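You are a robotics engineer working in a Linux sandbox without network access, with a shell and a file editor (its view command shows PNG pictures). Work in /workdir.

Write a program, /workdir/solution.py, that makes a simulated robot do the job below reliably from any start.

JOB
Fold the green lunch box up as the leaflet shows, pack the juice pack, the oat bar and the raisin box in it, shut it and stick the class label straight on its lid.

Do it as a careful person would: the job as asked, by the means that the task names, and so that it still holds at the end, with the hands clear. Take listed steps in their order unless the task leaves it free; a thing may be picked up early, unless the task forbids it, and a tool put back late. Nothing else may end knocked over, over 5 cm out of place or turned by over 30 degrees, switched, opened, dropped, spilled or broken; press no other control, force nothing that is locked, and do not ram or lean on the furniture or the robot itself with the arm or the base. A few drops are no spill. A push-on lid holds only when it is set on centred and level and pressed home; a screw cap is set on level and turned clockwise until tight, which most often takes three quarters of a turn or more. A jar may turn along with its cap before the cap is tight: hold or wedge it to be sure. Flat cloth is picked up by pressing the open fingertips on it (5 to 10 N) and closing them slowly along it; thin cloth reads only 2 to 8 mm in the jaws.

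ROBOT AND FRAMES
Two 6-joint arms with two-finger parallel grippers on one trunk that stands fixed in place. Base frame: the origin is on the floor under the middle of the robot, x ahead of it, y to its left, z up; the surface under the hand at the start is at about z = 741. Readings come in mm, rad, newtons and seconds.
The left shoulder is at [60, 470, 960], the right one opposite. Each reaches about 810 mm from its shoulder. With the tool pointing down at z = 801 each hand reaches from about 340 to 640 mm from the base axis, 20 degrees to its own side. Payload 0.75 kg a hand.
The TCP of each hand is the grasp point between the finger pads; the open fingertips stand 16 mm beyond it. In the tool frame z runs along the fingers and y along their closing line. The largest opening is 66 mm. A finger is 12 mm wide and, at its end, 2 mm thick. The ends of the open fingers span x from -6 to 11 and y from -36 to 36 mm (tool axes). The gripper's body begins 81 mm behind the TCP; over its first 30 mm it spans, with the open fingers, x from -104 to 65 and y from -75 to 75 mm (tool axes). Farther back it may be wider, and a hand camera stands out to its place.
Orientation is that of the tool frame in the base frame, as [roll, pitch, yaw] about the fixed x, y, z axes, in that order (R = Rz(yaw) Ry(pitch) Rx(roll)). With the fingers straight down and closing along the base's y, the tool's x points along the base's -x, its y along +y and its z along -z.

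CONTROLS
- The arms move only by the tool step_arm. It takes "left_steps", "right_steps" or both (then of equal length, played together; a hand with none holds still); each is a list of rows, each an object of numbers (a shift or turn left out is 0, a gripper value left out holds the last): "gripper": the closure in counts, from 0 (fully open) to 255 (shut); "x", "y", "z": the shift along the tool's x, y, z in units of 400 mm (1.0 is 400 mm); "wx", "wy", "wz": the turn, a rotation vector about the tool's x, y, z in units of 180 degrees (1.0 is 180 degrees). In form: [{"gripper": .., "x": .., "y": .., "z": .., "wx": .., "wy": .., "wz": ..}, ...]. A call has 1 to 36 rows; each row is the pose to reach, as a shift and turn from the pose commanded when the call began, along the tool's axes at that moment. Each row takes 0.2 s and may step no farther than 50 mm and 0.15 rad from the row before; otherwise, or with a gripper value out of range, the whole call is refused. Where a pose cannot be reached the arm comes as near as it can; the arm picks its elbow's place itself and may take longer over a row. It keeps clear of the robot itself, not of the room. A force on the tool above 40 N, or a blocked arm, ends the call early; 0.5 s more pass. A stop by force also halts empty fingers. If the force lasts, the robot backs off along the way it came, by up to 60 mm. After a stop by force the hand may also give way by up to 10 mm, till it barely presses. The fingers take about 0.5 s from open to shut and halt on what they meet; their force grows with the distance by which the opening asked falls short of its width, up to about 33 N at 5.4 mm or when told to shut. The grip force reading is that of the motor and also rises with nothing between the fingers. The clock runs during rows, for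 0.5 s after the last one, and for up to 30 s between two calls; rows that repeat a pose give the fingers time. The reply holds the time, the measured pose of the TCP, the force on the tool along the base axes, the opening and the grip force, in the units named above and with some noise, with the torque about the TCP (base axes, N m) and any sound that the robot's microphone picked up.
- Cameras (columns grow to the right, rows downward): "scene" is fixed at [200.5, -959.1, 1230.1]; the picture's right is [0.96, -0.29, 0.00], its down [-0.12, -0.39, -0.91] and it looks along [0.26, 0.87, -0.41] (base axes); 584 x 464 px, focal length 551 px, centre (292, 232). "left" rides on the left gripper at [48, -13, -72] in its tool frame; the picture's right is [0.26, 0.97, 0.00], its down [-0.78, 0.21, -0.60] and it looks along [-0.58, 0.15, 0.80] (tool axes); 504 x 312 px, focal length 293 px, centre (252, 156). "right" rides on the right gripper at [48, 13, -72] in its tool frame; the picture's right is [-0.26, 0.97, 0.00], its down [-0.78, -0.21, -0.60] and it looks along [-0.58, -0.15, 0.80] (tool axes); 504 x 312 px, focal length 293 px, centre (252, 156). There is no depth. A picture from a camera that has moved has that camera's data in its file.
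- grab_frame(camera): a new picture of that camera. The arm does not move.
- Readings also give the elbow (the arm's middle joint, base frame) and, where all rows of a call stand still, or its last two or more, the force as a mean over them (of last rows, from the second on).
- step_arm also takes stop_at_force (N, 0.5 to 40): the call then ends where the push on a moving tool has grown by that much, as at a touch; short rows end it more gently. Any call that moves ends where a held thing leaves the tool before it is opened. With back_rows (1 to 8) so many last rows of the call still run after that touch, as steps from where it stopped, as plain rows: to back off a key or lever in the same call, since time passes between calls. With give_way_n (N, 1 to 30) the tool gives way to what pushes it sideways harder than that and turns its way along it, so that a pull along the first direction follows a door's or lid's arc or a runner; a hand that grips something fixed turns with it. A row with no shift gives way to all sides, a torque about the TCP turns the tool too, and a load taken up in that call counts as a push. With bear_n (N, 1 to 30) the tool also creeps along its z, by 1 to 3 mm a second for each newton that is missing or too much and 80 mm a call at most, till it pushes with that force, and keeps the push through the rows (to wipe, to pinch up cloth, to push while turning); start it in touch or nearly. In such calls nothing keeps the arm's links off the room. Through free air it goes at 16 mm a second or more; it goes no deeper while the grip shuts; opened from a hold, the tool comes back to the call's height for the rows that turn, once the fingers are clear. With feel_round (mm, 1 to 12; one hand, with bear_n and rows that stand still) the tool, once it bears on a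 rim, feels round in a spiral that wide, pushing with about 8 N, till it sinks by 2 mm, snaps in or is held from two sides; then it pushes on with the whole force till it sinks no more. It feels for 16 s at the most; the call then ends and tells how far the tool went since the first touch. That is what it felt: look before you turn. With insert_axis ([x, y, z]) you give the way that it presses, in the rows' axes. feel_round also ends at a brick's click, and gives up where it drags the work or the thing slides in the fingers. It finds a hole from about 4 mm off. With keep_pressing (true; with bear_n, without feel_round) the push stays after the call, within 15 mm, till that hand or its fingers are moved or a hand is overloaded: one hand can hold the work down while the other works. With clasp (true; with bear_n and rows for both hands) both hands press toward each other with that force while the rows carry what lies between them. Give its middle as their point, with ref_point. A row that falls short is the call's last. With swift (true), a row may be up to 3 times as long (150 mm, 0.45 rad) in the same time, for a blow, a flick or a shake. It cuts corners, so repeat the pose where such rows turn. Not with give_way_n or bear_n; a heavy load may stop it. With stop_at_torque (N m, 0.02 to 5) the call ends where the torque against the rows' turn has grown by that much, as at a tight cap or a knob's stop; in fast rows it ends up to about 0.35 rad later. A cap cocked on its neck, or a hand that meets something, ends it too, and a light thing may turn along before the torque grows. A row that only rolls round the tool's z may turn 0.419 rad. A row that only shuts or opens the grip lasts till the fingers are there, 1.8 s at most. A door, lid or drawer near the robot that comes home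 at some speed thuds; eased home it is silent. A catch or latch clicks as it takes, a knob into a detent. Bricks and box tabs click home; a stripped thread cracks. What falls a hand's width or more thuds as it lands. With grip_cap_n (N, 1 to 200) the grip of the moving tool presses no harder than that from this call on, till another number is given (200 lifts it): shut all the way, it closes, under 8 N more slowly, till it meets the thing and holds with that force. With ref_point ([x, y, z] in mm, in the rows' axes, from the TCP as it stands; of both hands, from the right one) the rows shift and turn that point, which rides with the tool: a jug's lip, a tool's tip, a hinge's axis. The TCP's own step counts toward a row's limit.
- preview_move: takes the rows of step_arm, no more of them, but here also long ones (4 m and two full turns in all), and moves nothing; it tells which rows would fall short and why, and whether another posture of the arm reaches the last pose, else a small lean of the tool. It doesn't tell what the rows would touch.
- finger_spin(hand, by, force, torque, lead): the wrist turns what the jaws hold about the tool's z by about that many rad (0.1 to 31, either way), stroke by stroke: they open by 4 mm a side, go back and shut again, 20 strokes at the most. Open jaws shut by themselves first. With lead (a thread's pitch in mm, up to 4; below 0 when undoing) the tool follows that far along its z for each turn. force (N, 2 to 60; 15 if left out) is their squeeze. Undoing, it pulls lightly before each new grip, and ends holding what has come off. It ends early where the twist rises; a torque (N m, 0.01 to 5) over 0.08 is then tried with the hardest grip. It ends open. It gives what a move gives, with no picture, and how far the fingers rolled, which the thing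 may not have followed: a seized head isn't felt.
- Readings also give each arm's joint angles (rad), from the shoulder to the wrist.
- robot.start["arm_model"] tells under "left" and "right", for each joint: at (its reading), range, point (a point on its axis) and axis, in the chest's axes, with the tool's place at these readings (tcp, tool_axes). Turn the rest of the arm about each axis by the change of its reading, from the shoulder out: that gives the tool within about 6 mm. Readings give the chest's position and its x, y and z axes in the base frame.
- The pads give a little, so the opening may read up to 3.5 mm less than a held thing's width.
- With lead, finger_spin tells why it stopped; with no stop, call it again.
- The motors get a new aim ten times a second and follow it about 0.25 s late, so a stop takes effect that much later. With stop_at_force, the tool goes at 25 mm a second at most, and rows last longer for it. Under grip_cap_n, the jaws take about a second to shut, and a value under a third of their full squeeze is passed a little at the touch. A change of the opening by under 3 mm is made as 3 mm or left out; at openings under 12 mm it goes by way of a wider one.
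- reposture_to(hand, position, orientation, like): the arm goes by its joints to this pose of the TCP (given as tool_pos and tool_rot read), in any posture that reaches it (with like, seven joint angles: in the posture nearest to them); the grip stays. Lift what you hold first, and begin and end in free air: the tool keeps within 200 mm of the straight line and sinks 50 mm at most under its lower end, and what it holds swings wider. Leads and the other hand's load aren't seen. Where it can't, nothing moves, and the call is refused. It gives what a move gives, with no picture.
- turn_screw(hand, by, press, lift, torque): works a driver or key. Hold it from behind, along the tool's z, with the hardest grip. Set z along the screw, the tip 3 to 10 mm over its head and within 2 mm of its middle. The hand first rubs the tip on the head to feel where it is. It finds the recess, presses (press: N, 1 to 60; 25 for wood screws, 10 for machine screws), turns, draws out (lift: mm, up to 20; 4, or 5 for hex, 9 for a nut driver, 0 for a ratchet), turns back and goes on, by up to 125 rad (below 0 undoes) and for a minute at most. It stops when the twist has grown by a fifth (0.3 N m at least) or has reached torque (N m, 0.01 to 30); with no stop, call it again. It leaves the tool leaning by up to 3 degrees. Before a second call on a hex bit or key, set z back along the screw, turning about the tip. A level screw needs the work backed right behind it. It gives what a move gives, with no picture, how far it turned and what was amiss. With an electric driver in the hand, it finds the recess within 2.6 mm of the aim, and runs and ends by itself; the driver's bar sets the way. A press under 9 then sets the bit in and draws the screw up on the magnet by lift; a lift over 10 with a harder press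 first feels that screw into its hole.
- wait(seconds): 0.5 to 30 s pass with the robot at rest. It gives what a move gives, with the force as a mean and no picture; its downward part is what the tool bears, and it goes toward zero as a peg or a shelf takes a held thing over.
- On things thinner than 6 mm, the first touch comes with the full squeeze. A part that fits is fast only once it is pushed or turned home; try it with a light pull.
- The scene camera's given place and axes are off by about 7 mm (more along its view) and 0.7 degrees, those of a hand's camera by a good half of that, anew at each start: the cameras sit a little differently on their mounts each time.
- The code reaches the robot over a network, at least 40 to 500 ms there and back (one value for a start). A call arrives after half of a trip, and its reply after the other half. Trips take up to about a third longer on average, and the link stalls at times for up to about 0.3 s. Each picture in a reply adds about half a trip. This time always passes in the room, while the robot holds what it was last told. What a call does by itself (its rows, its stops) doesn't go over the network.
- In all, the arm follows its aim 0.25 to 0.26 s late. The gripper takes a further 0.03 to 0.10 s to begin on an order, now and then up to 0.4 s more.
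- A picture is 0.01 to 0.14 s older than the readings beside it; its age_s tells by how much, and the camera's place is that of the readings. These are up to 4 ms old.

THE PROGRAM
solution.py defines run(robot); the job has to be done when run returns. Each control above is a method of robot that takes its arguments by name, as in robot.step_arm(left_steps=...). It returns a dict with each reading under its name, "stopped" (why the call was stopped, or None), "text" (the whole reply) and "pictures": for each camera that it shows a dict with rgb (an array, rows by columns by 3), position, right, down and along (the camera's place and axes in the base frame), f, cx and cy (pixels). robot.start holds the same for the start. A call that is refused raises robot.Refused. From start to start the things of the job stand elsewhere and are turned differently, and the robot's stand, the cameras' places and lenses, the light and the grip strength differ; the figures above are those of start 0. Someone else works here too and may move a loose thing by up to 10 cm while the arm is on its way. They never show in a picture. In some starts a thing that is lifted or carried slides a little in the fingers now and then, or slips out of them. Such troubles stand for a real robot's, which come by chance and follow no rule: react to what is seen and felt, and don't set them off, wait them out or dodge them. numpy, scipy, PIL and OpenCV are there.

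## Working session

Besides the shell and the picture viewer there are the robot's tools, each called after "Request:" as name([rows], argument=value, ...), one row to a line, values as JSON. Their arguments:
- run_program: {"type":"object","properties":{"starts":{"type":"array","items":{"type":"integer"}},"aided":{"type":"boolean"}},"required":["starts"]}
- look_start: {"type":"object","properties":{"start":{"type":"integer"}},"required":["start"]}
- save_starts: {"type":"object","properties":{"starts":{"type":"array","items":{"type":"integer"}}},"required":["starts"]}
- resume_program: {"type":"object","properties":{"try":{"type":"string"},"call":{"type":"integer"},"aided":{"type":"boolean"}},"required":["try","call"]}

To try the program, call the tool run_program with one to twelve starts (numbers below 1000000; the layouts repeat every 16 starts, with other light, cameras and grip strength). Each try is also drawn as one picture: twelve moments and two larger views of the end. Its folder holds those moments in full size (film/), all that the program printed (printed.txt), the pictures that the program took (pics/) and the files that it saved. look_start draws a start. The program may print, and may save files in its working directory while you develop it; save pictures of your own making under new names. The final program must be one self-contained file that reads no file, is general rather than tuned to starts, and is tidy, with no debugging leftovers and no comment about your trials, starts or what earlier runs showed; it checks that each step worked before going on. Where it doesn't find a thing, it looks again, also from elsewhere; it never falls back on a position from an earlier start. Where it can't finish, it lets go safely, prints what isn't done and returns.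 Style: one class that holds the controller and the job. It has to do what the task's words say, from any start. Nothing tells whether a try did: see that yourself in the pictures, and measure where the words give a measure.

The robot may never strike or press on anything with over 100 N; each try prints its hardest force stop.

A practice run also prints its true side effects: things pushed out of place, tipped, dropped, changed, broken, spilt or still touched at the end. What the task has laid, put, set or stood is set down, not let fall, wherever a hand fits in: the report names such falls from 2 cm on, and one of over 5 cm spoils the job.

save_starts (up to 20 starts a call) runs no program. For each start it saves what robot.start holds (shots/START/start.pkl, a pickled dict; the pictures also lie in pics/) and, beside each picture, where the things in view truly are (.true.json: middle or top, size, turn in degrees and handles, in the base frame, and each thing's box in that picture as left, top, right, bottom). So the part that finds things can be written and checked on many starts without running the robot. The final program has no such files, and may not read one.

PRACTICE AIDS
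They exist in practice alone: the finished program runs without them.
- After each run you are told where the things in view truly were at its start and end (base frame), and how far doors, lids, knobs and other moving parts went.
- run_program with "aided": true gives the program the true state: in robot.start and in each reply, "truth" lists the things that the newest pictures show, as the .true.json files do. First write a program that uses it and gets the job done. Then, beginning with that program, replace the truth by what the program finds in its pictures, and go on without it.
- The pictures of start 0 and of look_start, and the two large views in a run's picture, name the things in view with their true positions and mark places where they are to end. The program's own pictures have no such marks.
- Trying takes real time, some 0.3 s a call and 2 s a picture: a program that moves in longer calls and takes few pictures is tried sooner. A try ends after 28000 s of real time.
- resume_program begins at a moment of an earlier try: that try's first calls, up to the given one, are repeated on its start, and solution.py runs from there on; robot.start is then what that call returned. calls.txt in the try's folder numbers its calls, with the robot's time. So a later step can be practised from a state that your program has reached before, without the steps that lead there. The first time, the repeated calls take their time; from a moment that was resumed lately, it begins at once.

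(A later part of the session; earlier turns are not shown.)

Request:
resume_program(try="086_start0", call=545, aided=true)

```text
start 0: the program ran to its end; ended at 1174 s after 59 calls; force stops 0; side effects: none; picture: runs/089_start0/film.png
truly, at the start (base frame, mm): green lunch box middle [346.0, -134.0, 742.0], turned -60.0 degrees; juice pack middle [426.0, -389.0, 756.0], turned 12.0 degrees; green lunch box inside top [350.0, -132.0, 744.0], turned -60.0 degrees; oat bar middle [534.0, -466.0, 749.0], turned 138.0 degrees; raisin box middle [294.0, -412.0, 750.0], turned 49.0 degrees; class label middle [629.0, 252.0, 816.0], turned -122.0 degrees; green lunch box left outer wall middle [282.0, -24.0, 742.0], turned to -0.0 degrees (shut 90.0, open 0.0); green lunch box left wall top middle [266.0, 4.0, 742.0], turned to 0.0 degrees (shut 90.0, open 0.0); green lunch box left inner wall middle [250.0, 32.0, 742.0], turned to 0.0 degrees (shut 90.0, open 0.0); green lunch box left front ear middle [216.0, -72.0, 742.0], turned to -0.0 degrees (shut 90.0, open 0.0); green lunch box left back ear middle [358.0, 9.0, 742.0], turned to 0.0 degrees (shut 90.0, open 0.0); green lunch box front wall middle [274.0, -176.0, 742.0], turned to 0.0 degrees (shut 90.0, open 0.0); green lunch box back wall middle [418.0, -93.0, 742.0], turned to -0.0 degrees (shut 90.0, open 0.0); green lunch box left lid wing middle [435.0, 42.0, 742.0], turned to 0.0 degrees (shut 90.0, open 0.0); green lunch box right front ear middle [335.0, -278.0, 742.0], turned to -0.0 degrees (shut 90.0, open 0.0); green lunch box lid middle [489.0, -52.0, 742.0], turned to -0.0 degrees (shut 90.0, open 0.0)
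truly, at the end (base frame, mm): oat bar middle [534.0, -466.0, 749.0], turned 138.0 degrees; class label middle [629.0, 252.0, 816.0], turned -122.0 degrees; green lunch box tuck flap middle [278.0, -252.0, 814.0], turned to 104.1 degrees (shut 90.0, open 0.0); green lunch box lid middle [325.0, -275.0, 820.0], turned to 66.6 degrees (shut 90.0, open 0.0); green lunch box right lid wing middle [278.0, -350.0, 801.0], turned to 88.3 degrees (shut 90.0, open 0.0); green lunch box front wall middle [272.0, -249.0, 771.0], turned to 89.4 degrees (shut 90.0, open 0.0); green lunch box right wall top middle [279.0, -359.0, 800.0], turned to 90.5 degrees (shut 90.0, open 0.0); green lunch box right outer wall middle [278.0, -362.0, 772.0], turned to 89.5 degrees (shut 90.0, open 0.0); green lunch box back wall middle [369.0, -297.0, 771.0], turned to 91.3 degrees (shut 90.0, open 0.0); green lunch box left outer wall middle [365.0, -185.0, 772.0], turned to 89.6 degrees (shut 90.0, open 0.0)
truly, parts that move: green lunch box left outer wall turns from 90 (shut) to 0 (open) degrees: -0 at the start, -0 to 89.6 on the way, 89.6 at the end; green lunch box left wall top turns from 90 (shut) to 0 (open) degrees: 0 at the start, 0 to 80.7 on the way, 80.7 at the end; green lunch box left inner wall turns from 90 (shut) to 0 (open) degrees: 0 at the start, 0 to 98.7 on the way, 98.5 at the end; green lunch box left front ear turns from 90 (shut) to 0 (open) degrees: -0 at the start, -0 to 89.5 on the way, 89.5 at the end; green lunch box left back ear turns from 90 (shut) to 0 (open) degrees: 0 at the start, 0 to 0 on the way, 0 at the end; green lunch box front wall turns from 90 (shut) to 0 (open) degrees: 0 at the start, 0 to 90.1 on the way, 89.4 at the end; green lunch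 box back wall turns from 90 (shut) to 0 (open) degrees: -0 at the start, -0 to 91.4 on the way, 91.3 at the end; green lunch box left lid wing turns from 90 (shut) to 0 (open) degrees: 0 at the start, 0 to 89 on the way, 89 at the end
```

```bash
cd /workdir; dev/o.sh
```

```text
# 089_start0
DO 548 t1090 shut the lid tucking r 0 0 1 @333 -274 -118 r336/-153
after 578 t1144 w38.0 p0 box 3 -4 0 0 fr=89 ba=91 lid=70 fl=103 lfe=90 lbe=90 lo=90 lt=81 li=98 lw=88 rfe=90 rbe=90 ro=90 rt=90 ri=97 rw=88
  mv 579 err [-0.6  0.6 -0.1] F [-7.  3. -2.] w 0/0.0 24 p0
  mv 581 err [-0.7  0.3 -0.3] F [-0.  0.  3.] w 0/0.0 24 p0
  mv 583 err [-0.6  0.2  0.5] F [-1.  0.  5.] w 0/0.0 24 p0
  > 584 t1150 w0.0 p0 box 3 -4 0 0 lid=75
  mv 585 err [-0.9 -0.3  0.8] F [0. 1. 5.] w 0/0.0 23 p0
  > 586 t1152 w0.0 p0 box 3 -4 0 0 lid=84
  mv 587 err [-0.8 -0.1  1.3] F [-0. -1.  5.] w 0/0.0 24 p0
  > 588 t1153 w0.0 p0 box 3 -4 0 0 lid=89
  mv 589 err [ 1.9 -1.4 -2.7] F [ 3. -0.  3.] w 0/0.0 23 p8
  > 590 t1155 w0.0 p8 box 3 -4 0 0 lid=91
  mv 591 err [ 2.5 -1.7 -3.7] F [-2.  1.  5.] w 0/0.0 24 p14
  mv 593 err [ 2.4 -1.6 -3.9] F [-1.  1. 10.] w 0/0.0 24 p20
  mv 595 err [ 2.5 -1.3 -3.9] F [ 1.  0. 17.] w 0/0.0 24 p26
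  mv 597 err [ 2.6 -1.1 -3.9] F [-1.  1. 22.] w 0/0.0 24 p32
  mv 601 err [ 1.2 -0.9 -1.2] F [-1.  0. -5.] w 0/0.0 24 p0
  > 602 t1168 w0.0 p0 box 3 -4 0 0 lid=67
later 604 t1174 w0.0 p0 box 3 -4 0 0
== MARK end 604 t 1173.8 cpu 3
```

```bash
cd /workdir; cat > /tmp/w.py <<'E'
import sys; sys.path.insert(0,'/workdir/dev')
from core import *
j=Replay('084').at('rai'); x=1; name='right wing'; j.state=j.bent({'lid':0,'flap':0,'back':90,'front':90})
PP=j.panel_poses(); pts=np.vstack([apply(PP[n],solid(j.panels[n].body.corners,3).cloud) for n in j.panels if n!=name])
for lean,edge in ((0,(130,197)),(15,(133,196)),(30,(136,195)),(45,(137,193)),(60,(137,188)),(75,(137,184)),(90,(137,182))):
  o=''
  for depth in (20,14):
    for flip in (1,-1):
        for a in range(90,180,2):
            pose,_=j.grip_legs(name,edge,90-lean,flip,[j.pose_of(name,{name:a})]*2,depth=depth)['lead'][0]
            g=[j.gap([b],pts) for b in j.hand_bodies('right',pose)+j.finger_bodies(pose,3)]
            if min(g)<0: break
        o+='  d%d f%d: %d %s'%(depth,flip,a,['lens','rail','body','motor','fing','fing'][np.argmin(g)])
  print(lean,o)
E
python3 /tmp/w.py
```

```text
0   d20 f1: 104 rail  d20 f-1: 102 fing  d14 f1: 104 rail  d14 f-1: 102 fing
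15   d20 f1: 118 rail  d20 f-1: 118 rail  d14 f1: 120 rail  d14 f-1: 118 rail
30   d20 f1: 130 rail  d20 f-1: 128 rail  d14 f1: 130 rail  d14 f-1: 130 rail
45   d20 f1: 138 rail  d20 f-1: 136 rail  d14 f1: 138 rail  d14 f-1: 138 rail
60   d20 f1: 142 rail  d20 f-1: 142 rail  d14 f1: 144 rail  d14 f-1: 144 rail
75   d20 f1: 146 rail  d20 f-1: 136 motor  d14 f1: 146 rail  d14 f-1: 138 motor
90   d20 f1: 148 rail  d20 f-1: 124 motor  d14 f1: 148 rail  d14 f-1: 126 motor
```

```bash
cd /workdir; python3 - <<'E'
import sys; sys.path.insert(0,'/workdir/dev')
from ed import *
put('80','''
    def turning_wing(self, side, leans):
        """Like an ear, a wing is turned with the box pressed on the table. The more the hand leans, the later it meets the flap."""
        x, name = SIDES[side], f'{side} wing'

        def plan(peak, lean, flip):
            footing = self.footing()
            ways = self.there_and_back(
                lambda angle, lid, heel: footing @ turn(-x * Y, heel, vec(100 * x, 0, 130)) @ inv(footing) @ self.pose_of(name, {name: angle, 'lid': lid}),
                [(self.angle(name), self.angle('lid'), 0), (self.angle(name) + 15, 0, 3), (peak, 0, 4)], [(self.spring_back(peak), 0, 0)])
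            return self.grip_legs(name, (np.interp(lean, (0, 35), (130, 137)) * x, np.interp(lean, (30, 90), (196, 182))), 90 - x * lean, flip, *ways, depth=20)

        variants = [dict(peak=np.interp(variant['lean'], (0, 30, 45, 60, 90), (105, 132, 141, 146, 150)), **variant)
                    for variant in choices(lean=leans, flip=(1, -1))]
        return self.bending(name, plan, variants, [name, 'flap', 'lid'], push=12, early=True)

    def tucking(self):
        """One fingertip pushes the flap down; then the jaws straddle its crease and lead the lid down till the flap is inside.

        The flap is bent no more than it must be, as only its spring against the front wall keeps the lid shut.
        """
        def plan(**place):
            def at(lid, *waypoint):
                return self.across('flap', base=self.pose_of('lid', {'lid': lid}), **place)(*waypoint)

            def pushing(lid, angle, lean, opening):
                return at(lid, polar(34, angle) + polar(CARD / 2, angle - 90), lean, opening, INNER)

            def leading(lid, lean, opening):
                return at(lid, vec(-32, -CARD / 2), lean, opening, OUTER)

            return dict(enter=[at(10, vec(height, 10), -20, 56, INNER) for height in (80, 35)],
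                        push=[pushing(*key) for key in ((10, 60, -20, 56), (12, 88, -25, 56), (15, 108, -34, 50))],
                        lead=[leading(*key) for key in ((18, -36, 41), (26, -36, 41), (34, -36, 41), (44, -36, 41), (54, -36, 37), (61, -36, 37),
                                                        (68, -36, 37), (73, -55, 41), (77, -85, 41), (83, -95, 41), (90, -102, 41))],
                        leave=[at(90, vec(-32, -70), -90, 41, OUTER)])

        def act(legs, **_):
            self.move(legs['enter'], stride=15)
            self.insist(legs['push'], stride=5, dwell=1)
            self.bear_down(legs['lead'], 10, stride=5, dwell=1)
            self.insist(legs['lead'][-1:], push=14)
            self.wait(SETTING_TIME)
            self.insist(legs['leave'], stride=10)
            self.state = self.bent({'flap': 90})
            self.expect({'lid': 90}, 2)

        return Stroke('shut the lid', plan, act, choices(along=(0,), pitch=(0, 20, -20), flip=(1, -1)), self.carried_by('lid'))
''')
E
cat /tmp/p.py - > /tmp/b.py <<'E'
def test(j):
    j.cheat=True
    for k in range(5):
        S=[j.turning_wing(s,(60,48)) for s in SIDES if j.angle(s+' wing')<76]+[j.turning_wing(s,(15,30,0)) for s in SIDES if j.angle(s+' wing')<40]
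        if not S: break
        j.perform(*[traced(j,s,12) for s in S])
    j.mark('wings')
    j.perform(traced(j,j.curling_flap())); j.mark('curl')
    j.perform(traced(j,j.tucking())); j.wait(30); j.S('later'); j.wait(30); j.S('later')
E
python3 dev/build.py 084 rai < /tmp/b.py; python3 dev/mock.py 0 | grep -v '  >'
```

```text
resume 084_start0 450
START 0 cpu 11 pics 63
DO 454 t11 slide the box sliding r [87 87] 28 0 1 @542 -188 -57 r558/-87
DO 465 t28 fold the left wing turning_wing r 142 48 1 @302 -328 93 r280/63
DO 487 t44 fold the right wing turning_wing r 142 48 -1 @302 -328 93 r280/63
== MARK wings 506 t 55.4 cpu 11
DO 509 t59 fold the flap curling_flap r 100 -10 -30 1 @302 -328 93 r280/63
== MARK curl 522 t 68.8 cpu 11
DO 525 t72 shut the lid tucking r 0 0 1 @302 -328 93 r280/63
later 570 t88 w41.0 p0 box 126 -240 -149 0
later 572 t88 w41.0 p0 box 126 -240 -149 0
== MARK end 572 t 87.8 cpu 11
```

Request:
resume_program(try="084_start0", call=450, aided=true)

```text
start 0: the program ran to its end; ended at 1153 s after 122 calls; force stops 0; side effects: none; picture: runs/090_start0/film.png
truly, at the start (base frame, mm): green lunch box middle [346.0, -134.0, 742.0], turned -60.0 degrees; juice pack middle [426.0, -389.0, 756.0], turned 12.0 degrees; green lunch box inside top [350.0, -132.0, 744.0], turned -60.0 degrees; oat bar middle [534.0, -466.0, 749.0], turned 138.0 degrees; raisin box middle [294.0, -412.0, 750.0], turned 49.0 degrees; class label middle [629.0, 252.0, 816.0], turned -122.0 degrees; green lunch box left outer wall middle [282.0, -24.0, 742.0], turned to -0.0 degrees (shut 90.0, open 0.0); green lunch box left wall top middle [266.0, 4.0, 742.0], turned to 0.0 degrees (shut 90.0, open 0.0); green lunch box left inner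 wall middle [250.0, 32.0, 742.0], turned to 0.0 degrees (shut 90.0, open 0.0); green lunch box left front ear middle [216.0, -72.0, 742.0], turned to -0.0 degrees (shut 90.0, open 0.0); green lunch box left back ear middle [358.0, 9.0, 742.0], turned to 0.0 degrees (shut 90.0, open 0.0); green lunch box front wall middle [274.0, -176.0, 742.0], turned to 0.0 degrees (shut 90.0, open 0.0); green lunch box back wall middle [418.0, -93.0, 742.0], turned to -0.0 degrees (shut 90.0, open 0.0); green lunch box left lid wing middle [435.0, 42.0, 742.0], turned to 0.0 degrees (shut 90.0, open 0.0); green lunch box right front ear middle [335.0, -278.0, 742.0], turned to -0.0 degrees (shut 90.0, open 0.0); green lunch box lid middle [489.0, -52.0, 742.0], turned to -0.0 degrees (shut 90.0, open 0.0)
truly, at the end (base frame, mm): oat bar middle [534.0, -466.0, 749.0], turned 138.0 degrees; class label middle [629.0, 252.0, 816.0], turned -122.0 degrees; green lunch box lid middle [275.0, -333.0, 798.0], turned to 91.4 degrees (shut 90.0, open 0.0); green lunch box front wall middle [329.0, -330.0, 771.0], turned to 89.3 degrees (shut 90.0, open 0.0); green lunch box tuck flap middle [326.0, -330.0, 770.0], turned to 88.2 degrees (shut 90.0, open 0.0); green lunch box right wall top middle [268.0, -238.0, 801.0], turned to 82.3 degrees (shut 90.0, open 0.0); green lunch box left wall top middle [282.0, -428.0, 801.0], turned to 80.5 degrees (shut 90.0, open 0.0); green lunch box left lid wing middle [280.0, -421.0, 777.0], turned to 89.0 degrees (shut 90.0, open 0.0); green lunch box back wall middle [222.0, -337.0, 771.0], turned to 91.1 degrees (shut 90.0, open 0.0); green lunch box right inner wall middle [269.0, -242.0, 773.0], turned to 96.9 degrees (shut 90.0, open 0.0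); green lunch box left inner wall middle [281.0, -425.0, 773.0], turned to 98.7 degrees (shut 90.0, open 0.0); green lunch box left front ear middle [312.0, -426.0, 770.0], turned to 89.5 degrees (shut 90.0, open 0.0); green lunch box right outer wall middle [268.0, -235.0, 772.0], turned to 89.6 degrees (shut 90.0, open 0.0); green lunch box left outer wall middle [282.0, -432.0, 772.0], turned to 89.6 degrees (shut 90.0, open 0.0)
truly, parts that move: green lunch box left outer wall turns from 90 (shut) to 0 (open) degrees: -0 at the start, -0 to 89.6 on the way, 89.6 at the end; green lunch box left wall top turns from 90 (shut) to 0 (open) degrees: 0 at the start, 0 to 80.6 on the way, 80.5 at the end; green lunch box left inner wall turns from 90 (shut) to 0 (open) degrees: 0 at the start, 0 to 98.7 on the way, 98.7 at the end; green lunch box left front ear turns from 90 (shut) to 0 (open) degrees: -0 at the start, -0 to 89.5 on the way, 89.5 at the end; green lunch box left back ear turns from 90 (shut) to 0 (open) degrees: 0 at the start, 0 to 89.5 on the way, 89.5 at the end; green lunch box front wall turns from 90 (shut) to 0 (open) degrees: 0 at the start, 0 to 89.5 on the way, 89.3 at the end; green lunch box back wall turns from 90 (shut) to 0 (open) degrees: -0 at the start, -0 to 91.3 on the way, 91.1 at the end; green lunch box left lid wing turns from 90 (shut) to 0 (open) degrees: 0 at the start, -6.8 to 138.9 on the way, 89 at the end
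```

```bash
cd /workdir; dev/o.sh
```

```text
# 090_start0
DO 454 t922 slide the box sliding r [87 87] 28 0 1 @542 -187 -56 r559/-87
DO 465 t954 fold the left wing turning_wing r 142 48 1 @304 -329 94 r281/64
  > 467 t957 w30.2 p0 box 0 5 0 0 fr=89 ba=89 lfe=90 lbe=89 lo=90 lt=80 li=99 lw=-6 rfe=90 rbe=90 ro=90 rt=82 ri=97
  > 471 t962 w2.0 p6 box 0 5 0 0 lw=59
  > 473 t966 w2.6 p11 box 1 8 -1 0 lid=5 lw=131
  > 475 t967 w2.3 p12 box 4 8 1 0 lid=2 fl=-4 lw=139
  > 480 t980 w11.9 p0 box 3 6 3 0 lid=-1 fl=-1 lw=83
DO 487 t987 fold the right wing turning_wing r 142 48 -1 @302 -327 97 r281/66
  > 493 t996 w2.0 p6 box 1 6 -1 0 lid=1 rw=69
  > 495 t999 w2.3 p12 box -2 10 -2 0 fl=-6 rw=138
  > 500 t1012 w11.9 p0 box -3 9 -3 0 lid=-1 fl=-1 rw=82
== MARK wings 504 t 1015.2 cpu 13
DO 507 t1021 fold the flap curling_flap r 100 -10 -30 1 @299 -331 94 r276/64
  > 513 t1030 w1.7 p6 box 0 40 0 0 lid=7 fl=81
  > 518 t1043 w65.8 p0 box 0 28 0 0 ba=91 lid=1 fl=47
== MARK curl 520 t 1043.3 cpu 14
DO 523 t1049 shut the lid tucking r 0 0 1 @276 -331 94 r257/61
  > 527 t1053 w55.7 p0 box -0 5 0 0 lid=6 fl=70
  > 529 t1055 w56.0 p0 box -0 5 0 0 lid=9 fl=90
  > 531 t1056 w50.2 p0 box -0 5 0 0 lid=11 fl=107
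  ! 532 stopped in row 3 (right hand): the held thing left the tool
  > 533 t1058 w40.0 p0 box 0 -0 0 0 lid=13 fl=115
  > 537 t1061 w39.7 p0 box 0 -3 0 0 lid=20 fl=113
  > 539 t1062 w39.4 p9 box 0 -3 0 0 fl=118
  > 541 t1064 w40.0 p9 box 0 -3 0 0 lid=27
  > 543 t1065 w40.0 p9 box 0 -3 0 0 lid=38 lw=87
  ! 544 stopped in row 5 (right hand): the held thing left the tool
  > 545 t1067 w35.4 p0 box 0 -4 0 0 lid=49 fl=124
  > 549 t1070 w36.5 p9 box 0 -3 0 0 lid=57 fl=122
  > 551 t1072 w36.8 p9 box 0 -3 0 0 lid=64
  > 553 t1073 w40.0 p9 box -1 -2 0 0 lid=69 fl=105
  > 557 t1076 w41.8 p10 box -1 -2 0 0 lid=74 fl=102 lw=88
  > 559 t1077 w41.8 p10 box -1 -2 0 0 lid=80 fl=98
  > 561 t1079 w41.8 p10 box -1 -2 0 0 lid=89 fl=90
  > 563 t1080 w41.8 p14 box -2 0 0 0 lid=91 fl=88
later 570 t1122 w42.0 p0 box 1 5 0 0
later 572 t1153 w42.0 p0 box 1 5 0 0
== MARK end 572 t 1153.0 cpu 16
```

```bash
cd /workdir && ls && ls dev dev/src && wc -l dev/src/* && cat dev/src/00_head.py dev/src/10_arm.py
```

```text
dev
pics
runs
shots
solution.py
start0
dev:
build.py
core.py
dbg.py
det.py
ed.py
fit0.py
fit1.py
fit2.py
fr.py
fr2.py
fr3.py
fr4.py
fr5.py
harness.py
hull.py
last_test.py
lay.py
lib0.py
lib1.py
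lib2.py
mall.sh
mock.py
mont.py
o.sh
off.py
ov.py
show.sh
src
src_v1

dev/src:
00_head.py
10_arm.py
20_world.py
30_sight.py
40_plan.py
50_survey.py
60_fold.py
70_pack.py
80_shut.py
  229 dev/src/00_head.py
  180 dev/src/10_arm.py
  116 dev/src/20_world.py
  245 dev/src/30_sight.py
  250 dev/src/40_plan.py
  202 dev/src/50_survey.py
  325 dev/src/60_fold.py
   65 dev/src/70_pack.py
   58 dev/src/80_shut.py
 1670 total
"""Folds the lunch box, packs it, shuts it and labels it.

Lengths are in mm, joint angles in rad, all other angles in degrees; poses are 4x4 matrices.
The box frame lies under the middle of the floor: x along the long side, y toward the lid, z up.
"""
import contextlib
import itertools
from collections import Counter, namedtuple
from types import SimpleNamespace

import cv2
import numpy as np
from numpy.linalg import inv, norm
from scipy.ndimage import distance_transform_edt
from scipy.optimize import least_squares
from scipy.sparse import csgraph, csr_matrix
from scipy.spatial import ConvexHull, cKDTree
from scipy.spatial.transform import Rotation

X, Y, Z = np.eye(3)
ORIGIN = np.zeros(3)


def vec(*values):
    return np.array(values, float)


def unit(v):
    return v / np.maximum(norm(v, axis=-1, keepdims=True), 1e-12)


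def sin(degrees):
    return np.sin(np.radians(degrees))


def cos(degrees):
    return np.cos(np.radians(degrees))


def polar(radius, degrees):
    return radius * vec(cos(degrees), sin(degrees))


def wrap(angle, period=360):
    return (angle + period / 2) % period - period / 2


def bearing(v):
    return np.degrees(np.arctan2(v[1], v[0]))


def shift(v):
    pose = np.eye(4)
    pose[:3, 3] = v
    return pose


def turn(axis, degrees=1.0, about=ORIGIN):
    pose = np.eye(4)
    pose[:3, :3] = cv2.Rodrigues(np.radians(degrees) * axis)[0]
    pose[:3, 3] = about - pose[:3, :3] @ about
    return pose


def frame(origin, z, y):
    """The pose with this origin and z axis whose y axis is as near to y as can be."""
    z = unit(z)
    y = unit(y - z * (y @ z))
    pose = shift(origin)
    pose[:3, :3] = np.c_[np.cross(y, z), y, z]
    return pose


def apply(pose, points):
    return points @ pose[:3, :3].T + pose[:3, 3]


def standing(places, height):
    """The level poses at places (x, y, yaw)."""
    poses = np.tile(np.eye(4), (len(places), 1, 1))
    poses[:, :2, 0], poses[:, :2, 1] = polar(1, places[:, 2]).T, polar(1, places[:, 2] + 90).T
    poses[:, :2, 3], poses[:, 2, 3] = places[:, :2], height
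    return poses


def turn_between(a, b):
    """Rotation vector (degrees, in the axes of a) that takes pose a to pose b."""
    return np.degrees(cv2.Rodrigues(a[:3, :3].T @ b[:3, :3])[0].ravel())


def blend(a, b, share):
    pose = a @ turn(turn_between(a, b), share)
    pose[:3, 3] += share * (b[:3, 3] - a[:3, 3])
    return pose


def corners(xs, ys, zs):
    return np.array(list(itertools.product(xs, ys, zs)), float)


def spread(low, high, spacing):
    return np.linspace(low, high, int(np.ceil(abs(high - low) / spacing)) + 1)


def through(*keys, spacing=6.0):
    """Rows of numbers that run through the key rows in even steps."""
    keys = np.array(keys, float)
    return np.vstack([keys[:1]] + [np.linspace(a, b, int(np.abs(b - a).max() / spacing) + 2)[1:] for a, b in zip(keys, keys[1:])])


def thinned(points, spacing):
    return points[np.unique(np.round(points / spacing) @ (1e8, 1e4, 1), return_index=True)[1]]


def solid(points, spacing=12.0):
    """A convex body: its corners, its bounding planes and a cloud of points on its surface."""
    hull = ConvexHull(points)
    cloud = []
    for a, b, c in points[hull.simplices]:
        n = int(np.ceil(max(norm(b - a), norm(c - a), norm(c - b)) / spacing))
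        i, j = np.triu_indices(n + 1)
        cloud.append(a + np.outer(i, b - a) / n + np.outer(n - j, c - a) / n)
    return SimpleNamespace(corners=points, planes=np.unique(hull.equations.round(3), axis=0),
                           cloud=thinned(np.vstack([points] + cloud), 0.7 * spacing))


def choices(**options):
    """All combinations of the options, those of the earliest values first."""
    picks = sorted(itertools.product(*(range(len(v)) for v in options.values())), key=sum)
    return [{name: values[i] for (name, values), i in zip(options.items(), pick)} for pick in picks]


# The arms.
HANDS = ('left', 'right')
SHOULDER = {'left': vec(60.1, 470, 960.1), 'right': vec(60.1, -470, 960.1)}
JOINT_SIGN = {'left': vec(-1, 1, 1, -1, 1, -1), 'right': np.ones(6)}
UPPER_ARM, ELBOW_OFFSET, FOREARM, HAND = 305.8, 0.1962, 300.0, 199.8
JOINT_LOW = vec(-2.2, -1.7, 0.42, -2.98, -1.77, -2.98)
JOINT_HIGH = vec(2.2, 1.2, 3.0, 2.98, 2.15, 2.98)
SOFTNESS = vec(0, 2.89, 2.03, 15, 10, 40) / 1e6
JOINT_AXES = (2, 1, 1, 2, 1, 2)
PARKED = vec(0, -0.9, 2.45, 0, 1.0, 0)
OPEN = 66.0
TIP = vec(2.5, 0, 16)
GENTLE_GRIP, FULL_GRIP = 5.5, 200
MOUNT = {hand: turn(Z, skew) @ frame(vec(50, 0, -73), vec(-0.597, 0, 0.802), -X) for hand, skew in zip(HANDS, (-15, 15))}

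# The blank, lying flat: panel -> (parent, direction away from the crease, crease's distance, outline for x >= 0).
CARD = 3.0
SETTING_TIME = 8
MIDDLE_PANELS = {
    'floor': (None, Y, 0, [(97, -54), (97, 54)]),
    'front': ('floor', -Y, 54, [(0, -101), (5.5, -102.5), (9.5, -106.5), (11, -112.7), (96.5, -112.7), (96.5, -54)]),
    'back': ('floor', Y, 54, [(96.5, 54), (96.5, 113.3)]),
    'lid': ('back', Y, 112, [(88.5, 112), (88.5, 218.5)]),
    'flap': ('lid', Y, 216.5, [(82.8, 216.5), (82.6, 254.1), (77, 264.9), (65.8, 271.3)]),
}
SIDE_PANELS = {
    'front ear': ('front', X, 95, [(95, -110.6), (120.7, -109.1), (145.7, -95), (145.8, -61.5), (141, -56.7), (95, -58.1)]),
    'back ear': ('back', X, 95, [(95, 58.1), (141, 56.7), (145.8, 61.5), (145.7, 95), (120.7, 109.1), (95, 110.6)]),
    'outer': ('floor', X, 98.2, [(98.2, -56), (158, -55.3), (158, 55.3), (98.2, 56)]),
    'top': ('outer', X, 156.2, [(156.2, -51.5), (163, -51.3), (163, 51.3), (156.2, 51.5)]),
    'inner': ('top', X, 163, [(163, -51.3), (221, -48.2), (221, 48.2), (163, 51.3)]),
    'wing': ('lid', X, 87, [(87, 115.1), (102.1, 120.5), (112.3, 128), (122.8, 139), (136.9, 160.6), (136.9, 194.8), (87, 212.7)]),
}
SIDES = {'left': -1, 'right': 1}
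INNER, OUTER = 1, -1

# The food: size, and the hue (degrees) of the wrapper.
FOOD = {'juice pack': (vec(45, 78, 30), 26), 'oat bar': (vec(32, 84, 17), 217), 'raisin box': (vec(42, 60, 18), 274)}

# The label lies on the feeder, its header toward +y; the leaflet leans back toward +x.
LABEL = corners((-30, 30), (-40, 40), (0,))
HEADER = corners((-30, 30), (17, 40), (0,))
FEEDER = corners((-60, 60), (-17, 102), (-75, 0))
LEAFLET = np.array([(0, 190, 0), (0, -190, 0), (155, -190, 268), (155, 190, 268)], float)

# The estimate: the box's place on the table, its creases, then a block of errors for each camera.
BOX_X, BOX_Y, TABLE, YAW, TIPPED = range(5)
PLACE = [BOX_X, BOX_Y, YAW]
CREASES = slice(5, 21)
BLOCK = {'left': 21, 'right': 34, 'scene': 47}
STATES = 60

# A stroke of one hand. plan(**variant) gives its legs, each a list of (pose, opening) waypoints, and act(legs, **variant)
# runs them. The hand may meet the moving panels and the things it is touching; the points in support must lie on the table,
# and those in swept must be free for the card to pass (both in the box frame). Its subject is a thing's name, or None for the box.
Stroke = namedtuple('Stroke', 'name plan act variants moving touching support swept hands subject',
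                    defaults=((), (), ORIGIN[None], ORIGIN[None], HANDS, None))


class Setback(Exception):
    """A step did not go as it should."""


class Slipped(Setback):
    """What the fingers held has left them."""


class LunchBoxJob:
    """The controller of both arms, what is known of the scene, and the steps of the job."""

    def __init__(self, robot):
        self.robot = robot
        self.reply = robot.start
        self.random = np.random.default_rng(0)
        self.aim = {hand: self.read_joints(hand) for hand in HANDS}
        self.command = {hand: self.read_pose(hand) for hand in HANDS}
        self.friction = {hand: np.zeros(6) for hand in HANDS}
        self.opening = {hand: OPEN for hand in HANDS}
        self.hand = 'left'
        self.workers = list(HANDS)
        self.load = []
        self.push = 0.0
        self.adrift = set()
        self.clicks = 0
        self.done = set()
        self.tries = Counter()
        self.build_robot()
        self.build_blank()
        self.things = {}
        self.packed = {}
        self.casts = {camera: [] for camera in BLOCK}
        self.state = np.zeros(STATES)
        self.state[TABLE] = 741
        arm = [2.0] * 6 + [0.4] * 3 + [3.0] * 3 + [0.7]
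        scene = [1e-3] * 6 + [0.7] * 3 + [6.0, 6.0, 12.0, 0.7]
        self.covariance = np.diag(np.r_[30, 30, 8, 8, 0.01, [0.3] * 16, arm, arm, scene] ** 2)

    # ---- Kinematics and motion ----

    @staticmethod
    def links(hand, q):
        """Poses of the waist, upper arm, forearm, rolled forearm, wrist and tool."""
        q = np.degrees(q)
        offset = np.degrees(ELBOW_OFFSET)
        waist = shift(SHOULDER[hand]) @ turn(Z, q[0])
        upper = waist @ turn(Y, q[1] + offset)
        fore = upper @ shift(UPPER_ARM * Z) @ turn(Y, q[2] - offset)
        rolled = fore @ shift(FOREARM * Z) @ turn(Z, q[3])
        wrist = rolled @ turn(Y, q[4])
        return waist, upper, fore, rolled, wrist, wrist @ shift(HAND * Z) @ turn(Z, q[5])

    def forward(self, hand, q):
        return self.links(hand, q)[-1]

    @staticmethod
    def inverse(hand, poses, bend):
        """Joint angles for each pose, with the wrist bent down (bend = 1) or up (-1)."""
        poses = np.asarray(poses)
        x, y, z = np.moveaxis(poses[..., :3, 3] - HAND * poses[..., :3, 2] - SHOULDER[hand], -1, 0)
        waist = np.arctan2(y, x)
        elbow = np.arccos(np.clip((x * x + y * y + z * z - UPPER_ARM ** 2 - FOREARM ** 2) / (2 * UPPER_ARM * FOREARM), -1, 1))
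        shoulder = np.arctan2(np.hypot(x, y), z) - np.arctan2(FOREARM * np.sin(elbow), UPPER_ARM + FOREARM * np.cos(elbow))
        x, y, z = np.moveaxis(poses[..., :3, :3], (-2, -1), (0, 1))
        x, y = x * np.cos(waist) + y * np.sin(waist), y * np.cos(waist) - x * np.sin(waist)
        x, z = x * np.cos(shoulder + elbow) - z * np.sin(shoulder + elbow), z * np.cos(shoulder + elbow) + x * np.sin(shoulder + elbow)
        return np.stack([waist, shoulder - ELBOW_OFFSET, elbow + ELBOW_OFFSET, np.arctan2(bend * y[2], bend * x[2]),
                         bend * np.arccos(np.clip(z[2], -1, 1)), np.arctan2(bend * z[1], -bend * z[0])], -1)

    @staticmethod
    def joint_room(qs):
        """How far (rad) a run of postures keeps from the joints' ends, from a straight wrist and from a jump."""
        room = np.minimum(np.minimum(qs - JOINT_LOW, JOINT_HIGH - qs), np.abs(qs[..., 4:5]) - 0.2).min((-2, -1))
        return np.minimum(room, 0.8 - np.abs(np.diff(qs, axis=-2)).max((-2, -1), initial=0))

    @staticmethod
    def lag(q, direction):
        """How far the soft joints stay behind their aim, by friction and by the arm's weight."""
        _, upper, fore, rolled, _, tool = LunchBoxJob.links('left', np.r_[0, q[1:]])
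        hand = np.cross(tool[:3, :3] @ vec(-10, 0, 85), -0.00736 * Z)
        elbow = hand[1] + 0.01128 * (rolled[0, 3] - fore[0, 3])
        shoulder = elbow + 0.0207 * (fore[0, 3] - upper[0, 3])
        sag = vec(0, 2.89 * shoulder, 2.03 * elbow, 15 * hand @ fore[:3, 2], 10 * hand @ rolled[:3, 1], 40 * hand @ tool[:3, 2])
        return (direction * vec(2.5, 3.6 + 1.5 * abs(shoulder), 5.5, 2.5, 4, 2.5) - sag) / 1000

    def offsets(self, hand):
        """The true joint angles less their readings."""
        return np.radians(self.state[BLOCK[hand]:BLOCK[hand] + 6])

    def read_pose(self, hand):
        pose = shift(self.reply[hand + '_tool_pos'])
        pose[:3, :3] = Rotation.from_euler('xyz', self.reply[hand + '_tool_rot']).as_matrix()
        return pose

    def read_joints(self, hand):
        return np.delete(np.array(self.reply[hand + '_joint angles'], float), 2) * JOINT_SIGN[hand]

    def posture(self, hand):
        return self.read_joints(hand) + self.offsets(hand)

    def tool(self):
        """Where the working hand truly is."""
        return self.forward(self.hand, self.posture(self.hand))

    def width(self):
        return self.reply[self.hand + '_gripper_width']

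    def note(self, reply):
        self.reply = reply
        self.clicks += sum(line.count('click') for line in reply['text'].splitlines() if line.startswith('heard'))

    def reposture(self, hand, q):
        pose = self.forward(hand, q)
        self.note(self.robot.reposture_to(
            hand=hand, position=pose[:3, 3].tolist(), like=np.insert(q * JOINT_SIGN[hand], 2, 0).tolist(),
            orientation=Rotation.from_matrix(pose[:3, :3]).as_euler('xyz').tolist()))
        self.command[hand], self.aim[hand] = pose, self.read_joints(hand)
        self.adrift.discard(hand)

    def drive(self, hand, qs, openings, **options):
        """Runs a hand through postures (as read), one a row, aiming ahead by the joints' lag."""
        poses = []
        for q in qs:
            self.friction[hand] = np.clip(self.friction[hand] + (q - self.aim[hand]) / 0.001, -1, 1)
            self.aim[hand] = q
            poses.append(self.forward(hand, q + self.lag(q, self.friction[hand])))
        poses, openings = self.rows([(self.command[hand], self.opening[hand])] + list(zip(poses, openings)),
                                    *(1 + 2 * options.get('swift', False)) * vec(49, 8.4))
        openings = self.in_steps(self.opening[hand], openings)
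        for first in range(0, len(poses), 36):
            base, rows = self.command[hand], []
            for pose, opening in zip(poses[first:first + 36], openings[first:]):
                values = np.r_[apply(inv(base), pose[:3, 3]) / 400, turn_between(base, pose) / 180,
                               np.clip(255 * (1 - opening / OPEN), 0, 255)]
                rows.append(dict(zip(('x', 'y', 'z', 'wx', 'wy', 'wz', 'gripper'), values.tolist())))
            self.note(self.robot.step_arm(**{hand + '_steps': rows}, **options))
            self.command[hand], self.opening[hand] = pose, opening
            if self.reply['stopped']:
                self.command[hand], self.aim[hand] = self.read_pose(hand), self.read_joints(hand)
                self.push = 0.0
                self.adrift.add(hand)
                raise (Slipped if 'left the tool' in self.reply['stopped'] else Setback)(self.reply['stopped'])

    @staticmethod
    def rows(waypoints, stride=32.0, swing=6.0):
        """Cuts the way between (pose, opening) waypoints into rows; the first waypoint is left out."""
        poses, openings = [], []
        for (a, wide_a), (b, wide_b) in zip(waypoints, waypoints[1:]):
            n = int(np.ceil(max(norm(b[:3, 3] - a[:3, 3]) / stride, norm(turn_between(a, b)) / swing,
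                                abs(wide_b - wide_a) / min(stride, 22), 0.01)))
            for share in np.arange(1, n + 1) / n:
                poses.append(blend(a, b, share))
                openings.append(wide_a + share * (wide_b - wide_a))
        return poses, openings

    def move(self, waypoints, stride=32.0, swing=6.0, dwell=0, push=0.0, **options):
        """Moves the working hand through (true pose, opening) waypoints; by the last it presses down with push (N)."""
        hand = self.hand
        q = self.aim[hand] + self.offsets(hand)
        q -= self.push * self.give(q)
        poses, openings = self.rows([(self.forward(hand, q), self.opening[hand])] + list(waypoints), stride, swing)
        qs = self.inverse(hand, poses + poses[-1:] * dwell, np.sign(q[4]))
        if self.joint_room(np.vstack([q, qs])) < -0.1:
            raise Setback('the hand cannot follow the way')
        qs += [force * self.give(q) for q, force in zip(qs, np.linspace(push and self.push, push, len(qs) + 1)[1:])]
        self.push = push
        self.drive(hand, qs - self.offsets(hand), openings + openings[-1:] * dwell, **options)

    def insist(self, waypoints, **how):
        """A move in which card may slide out from between the fingers."""
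        for waypoint in waypoints:
            for _ in range(6):
                with contextlib.suppress(Slipped):
                    self.move([waypoint], **how)
                    break

    def settle(self, waypoint, tolerance=1.0):
        """Takes out what is left of the servo error at a waypoint in free air."""
        for _ in range(4):
            if np.abs(apply(self.tool(), TIP) - apply(waypoint[0], TIP)).max() < tolerance:
                return
            self.aim[self.hand] = self.read_joints(self.hand)
            self.move([waypoint])

    def give(self, q):
        """How far the joints yield to one newton on the fingertips from below."""
        links = self.links(self.hand, q)
        tip = apply(links[-1], TIP)
        return SOFTNESS * [np.cross(tip - link[:3, 3], -Z) @ link[:3, axis] for link, axis in zip(links, JOINT_AXES)]

    @staticmethod
    def in_steps(present, openings):
        """The gripper makes no change under 3 mm, so it is led to its last opening in larger ones."""
        result = [openings[-1]]
        for opening in openings[-2::-1]:
            change = opening - result[0]
            result.insert(0, result[0] if abs(change) < 1.7 else result[0] + np.sign(change) * max(abs(change), 3.3))
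        for i, opening in enumerate(result):
            if abs(opening - present) >= 3 or opening in (0, OPEN):
                break
            result[i] = present
        return result

    def bear_down(self, waypoints, most, **how):
        """A move against springy card, with as much push (N) as it takes to keep the fingertips at their height."""
        for waypoint in waypoints:
            push = self.push
            self.insist([waypoint], push=push, **how)
            q = self.posture(self.hand)
            height, lowered = (apply(self.forward(self.hand, q + force * self.give(q)), TIP)[2] for force in (0, 1))
            miss = height - apply(waypoint[0], TIP)[2]
            wanted = np.clip(push + miss / (height - lowered), 0, most)
            if abs(miss) > 2.5 and wanted != push:
                self.insist([waypoint], push=wanted)

    def wait(self, seconds):
        self.note(self.robot.wait(seconds=seconds))
```

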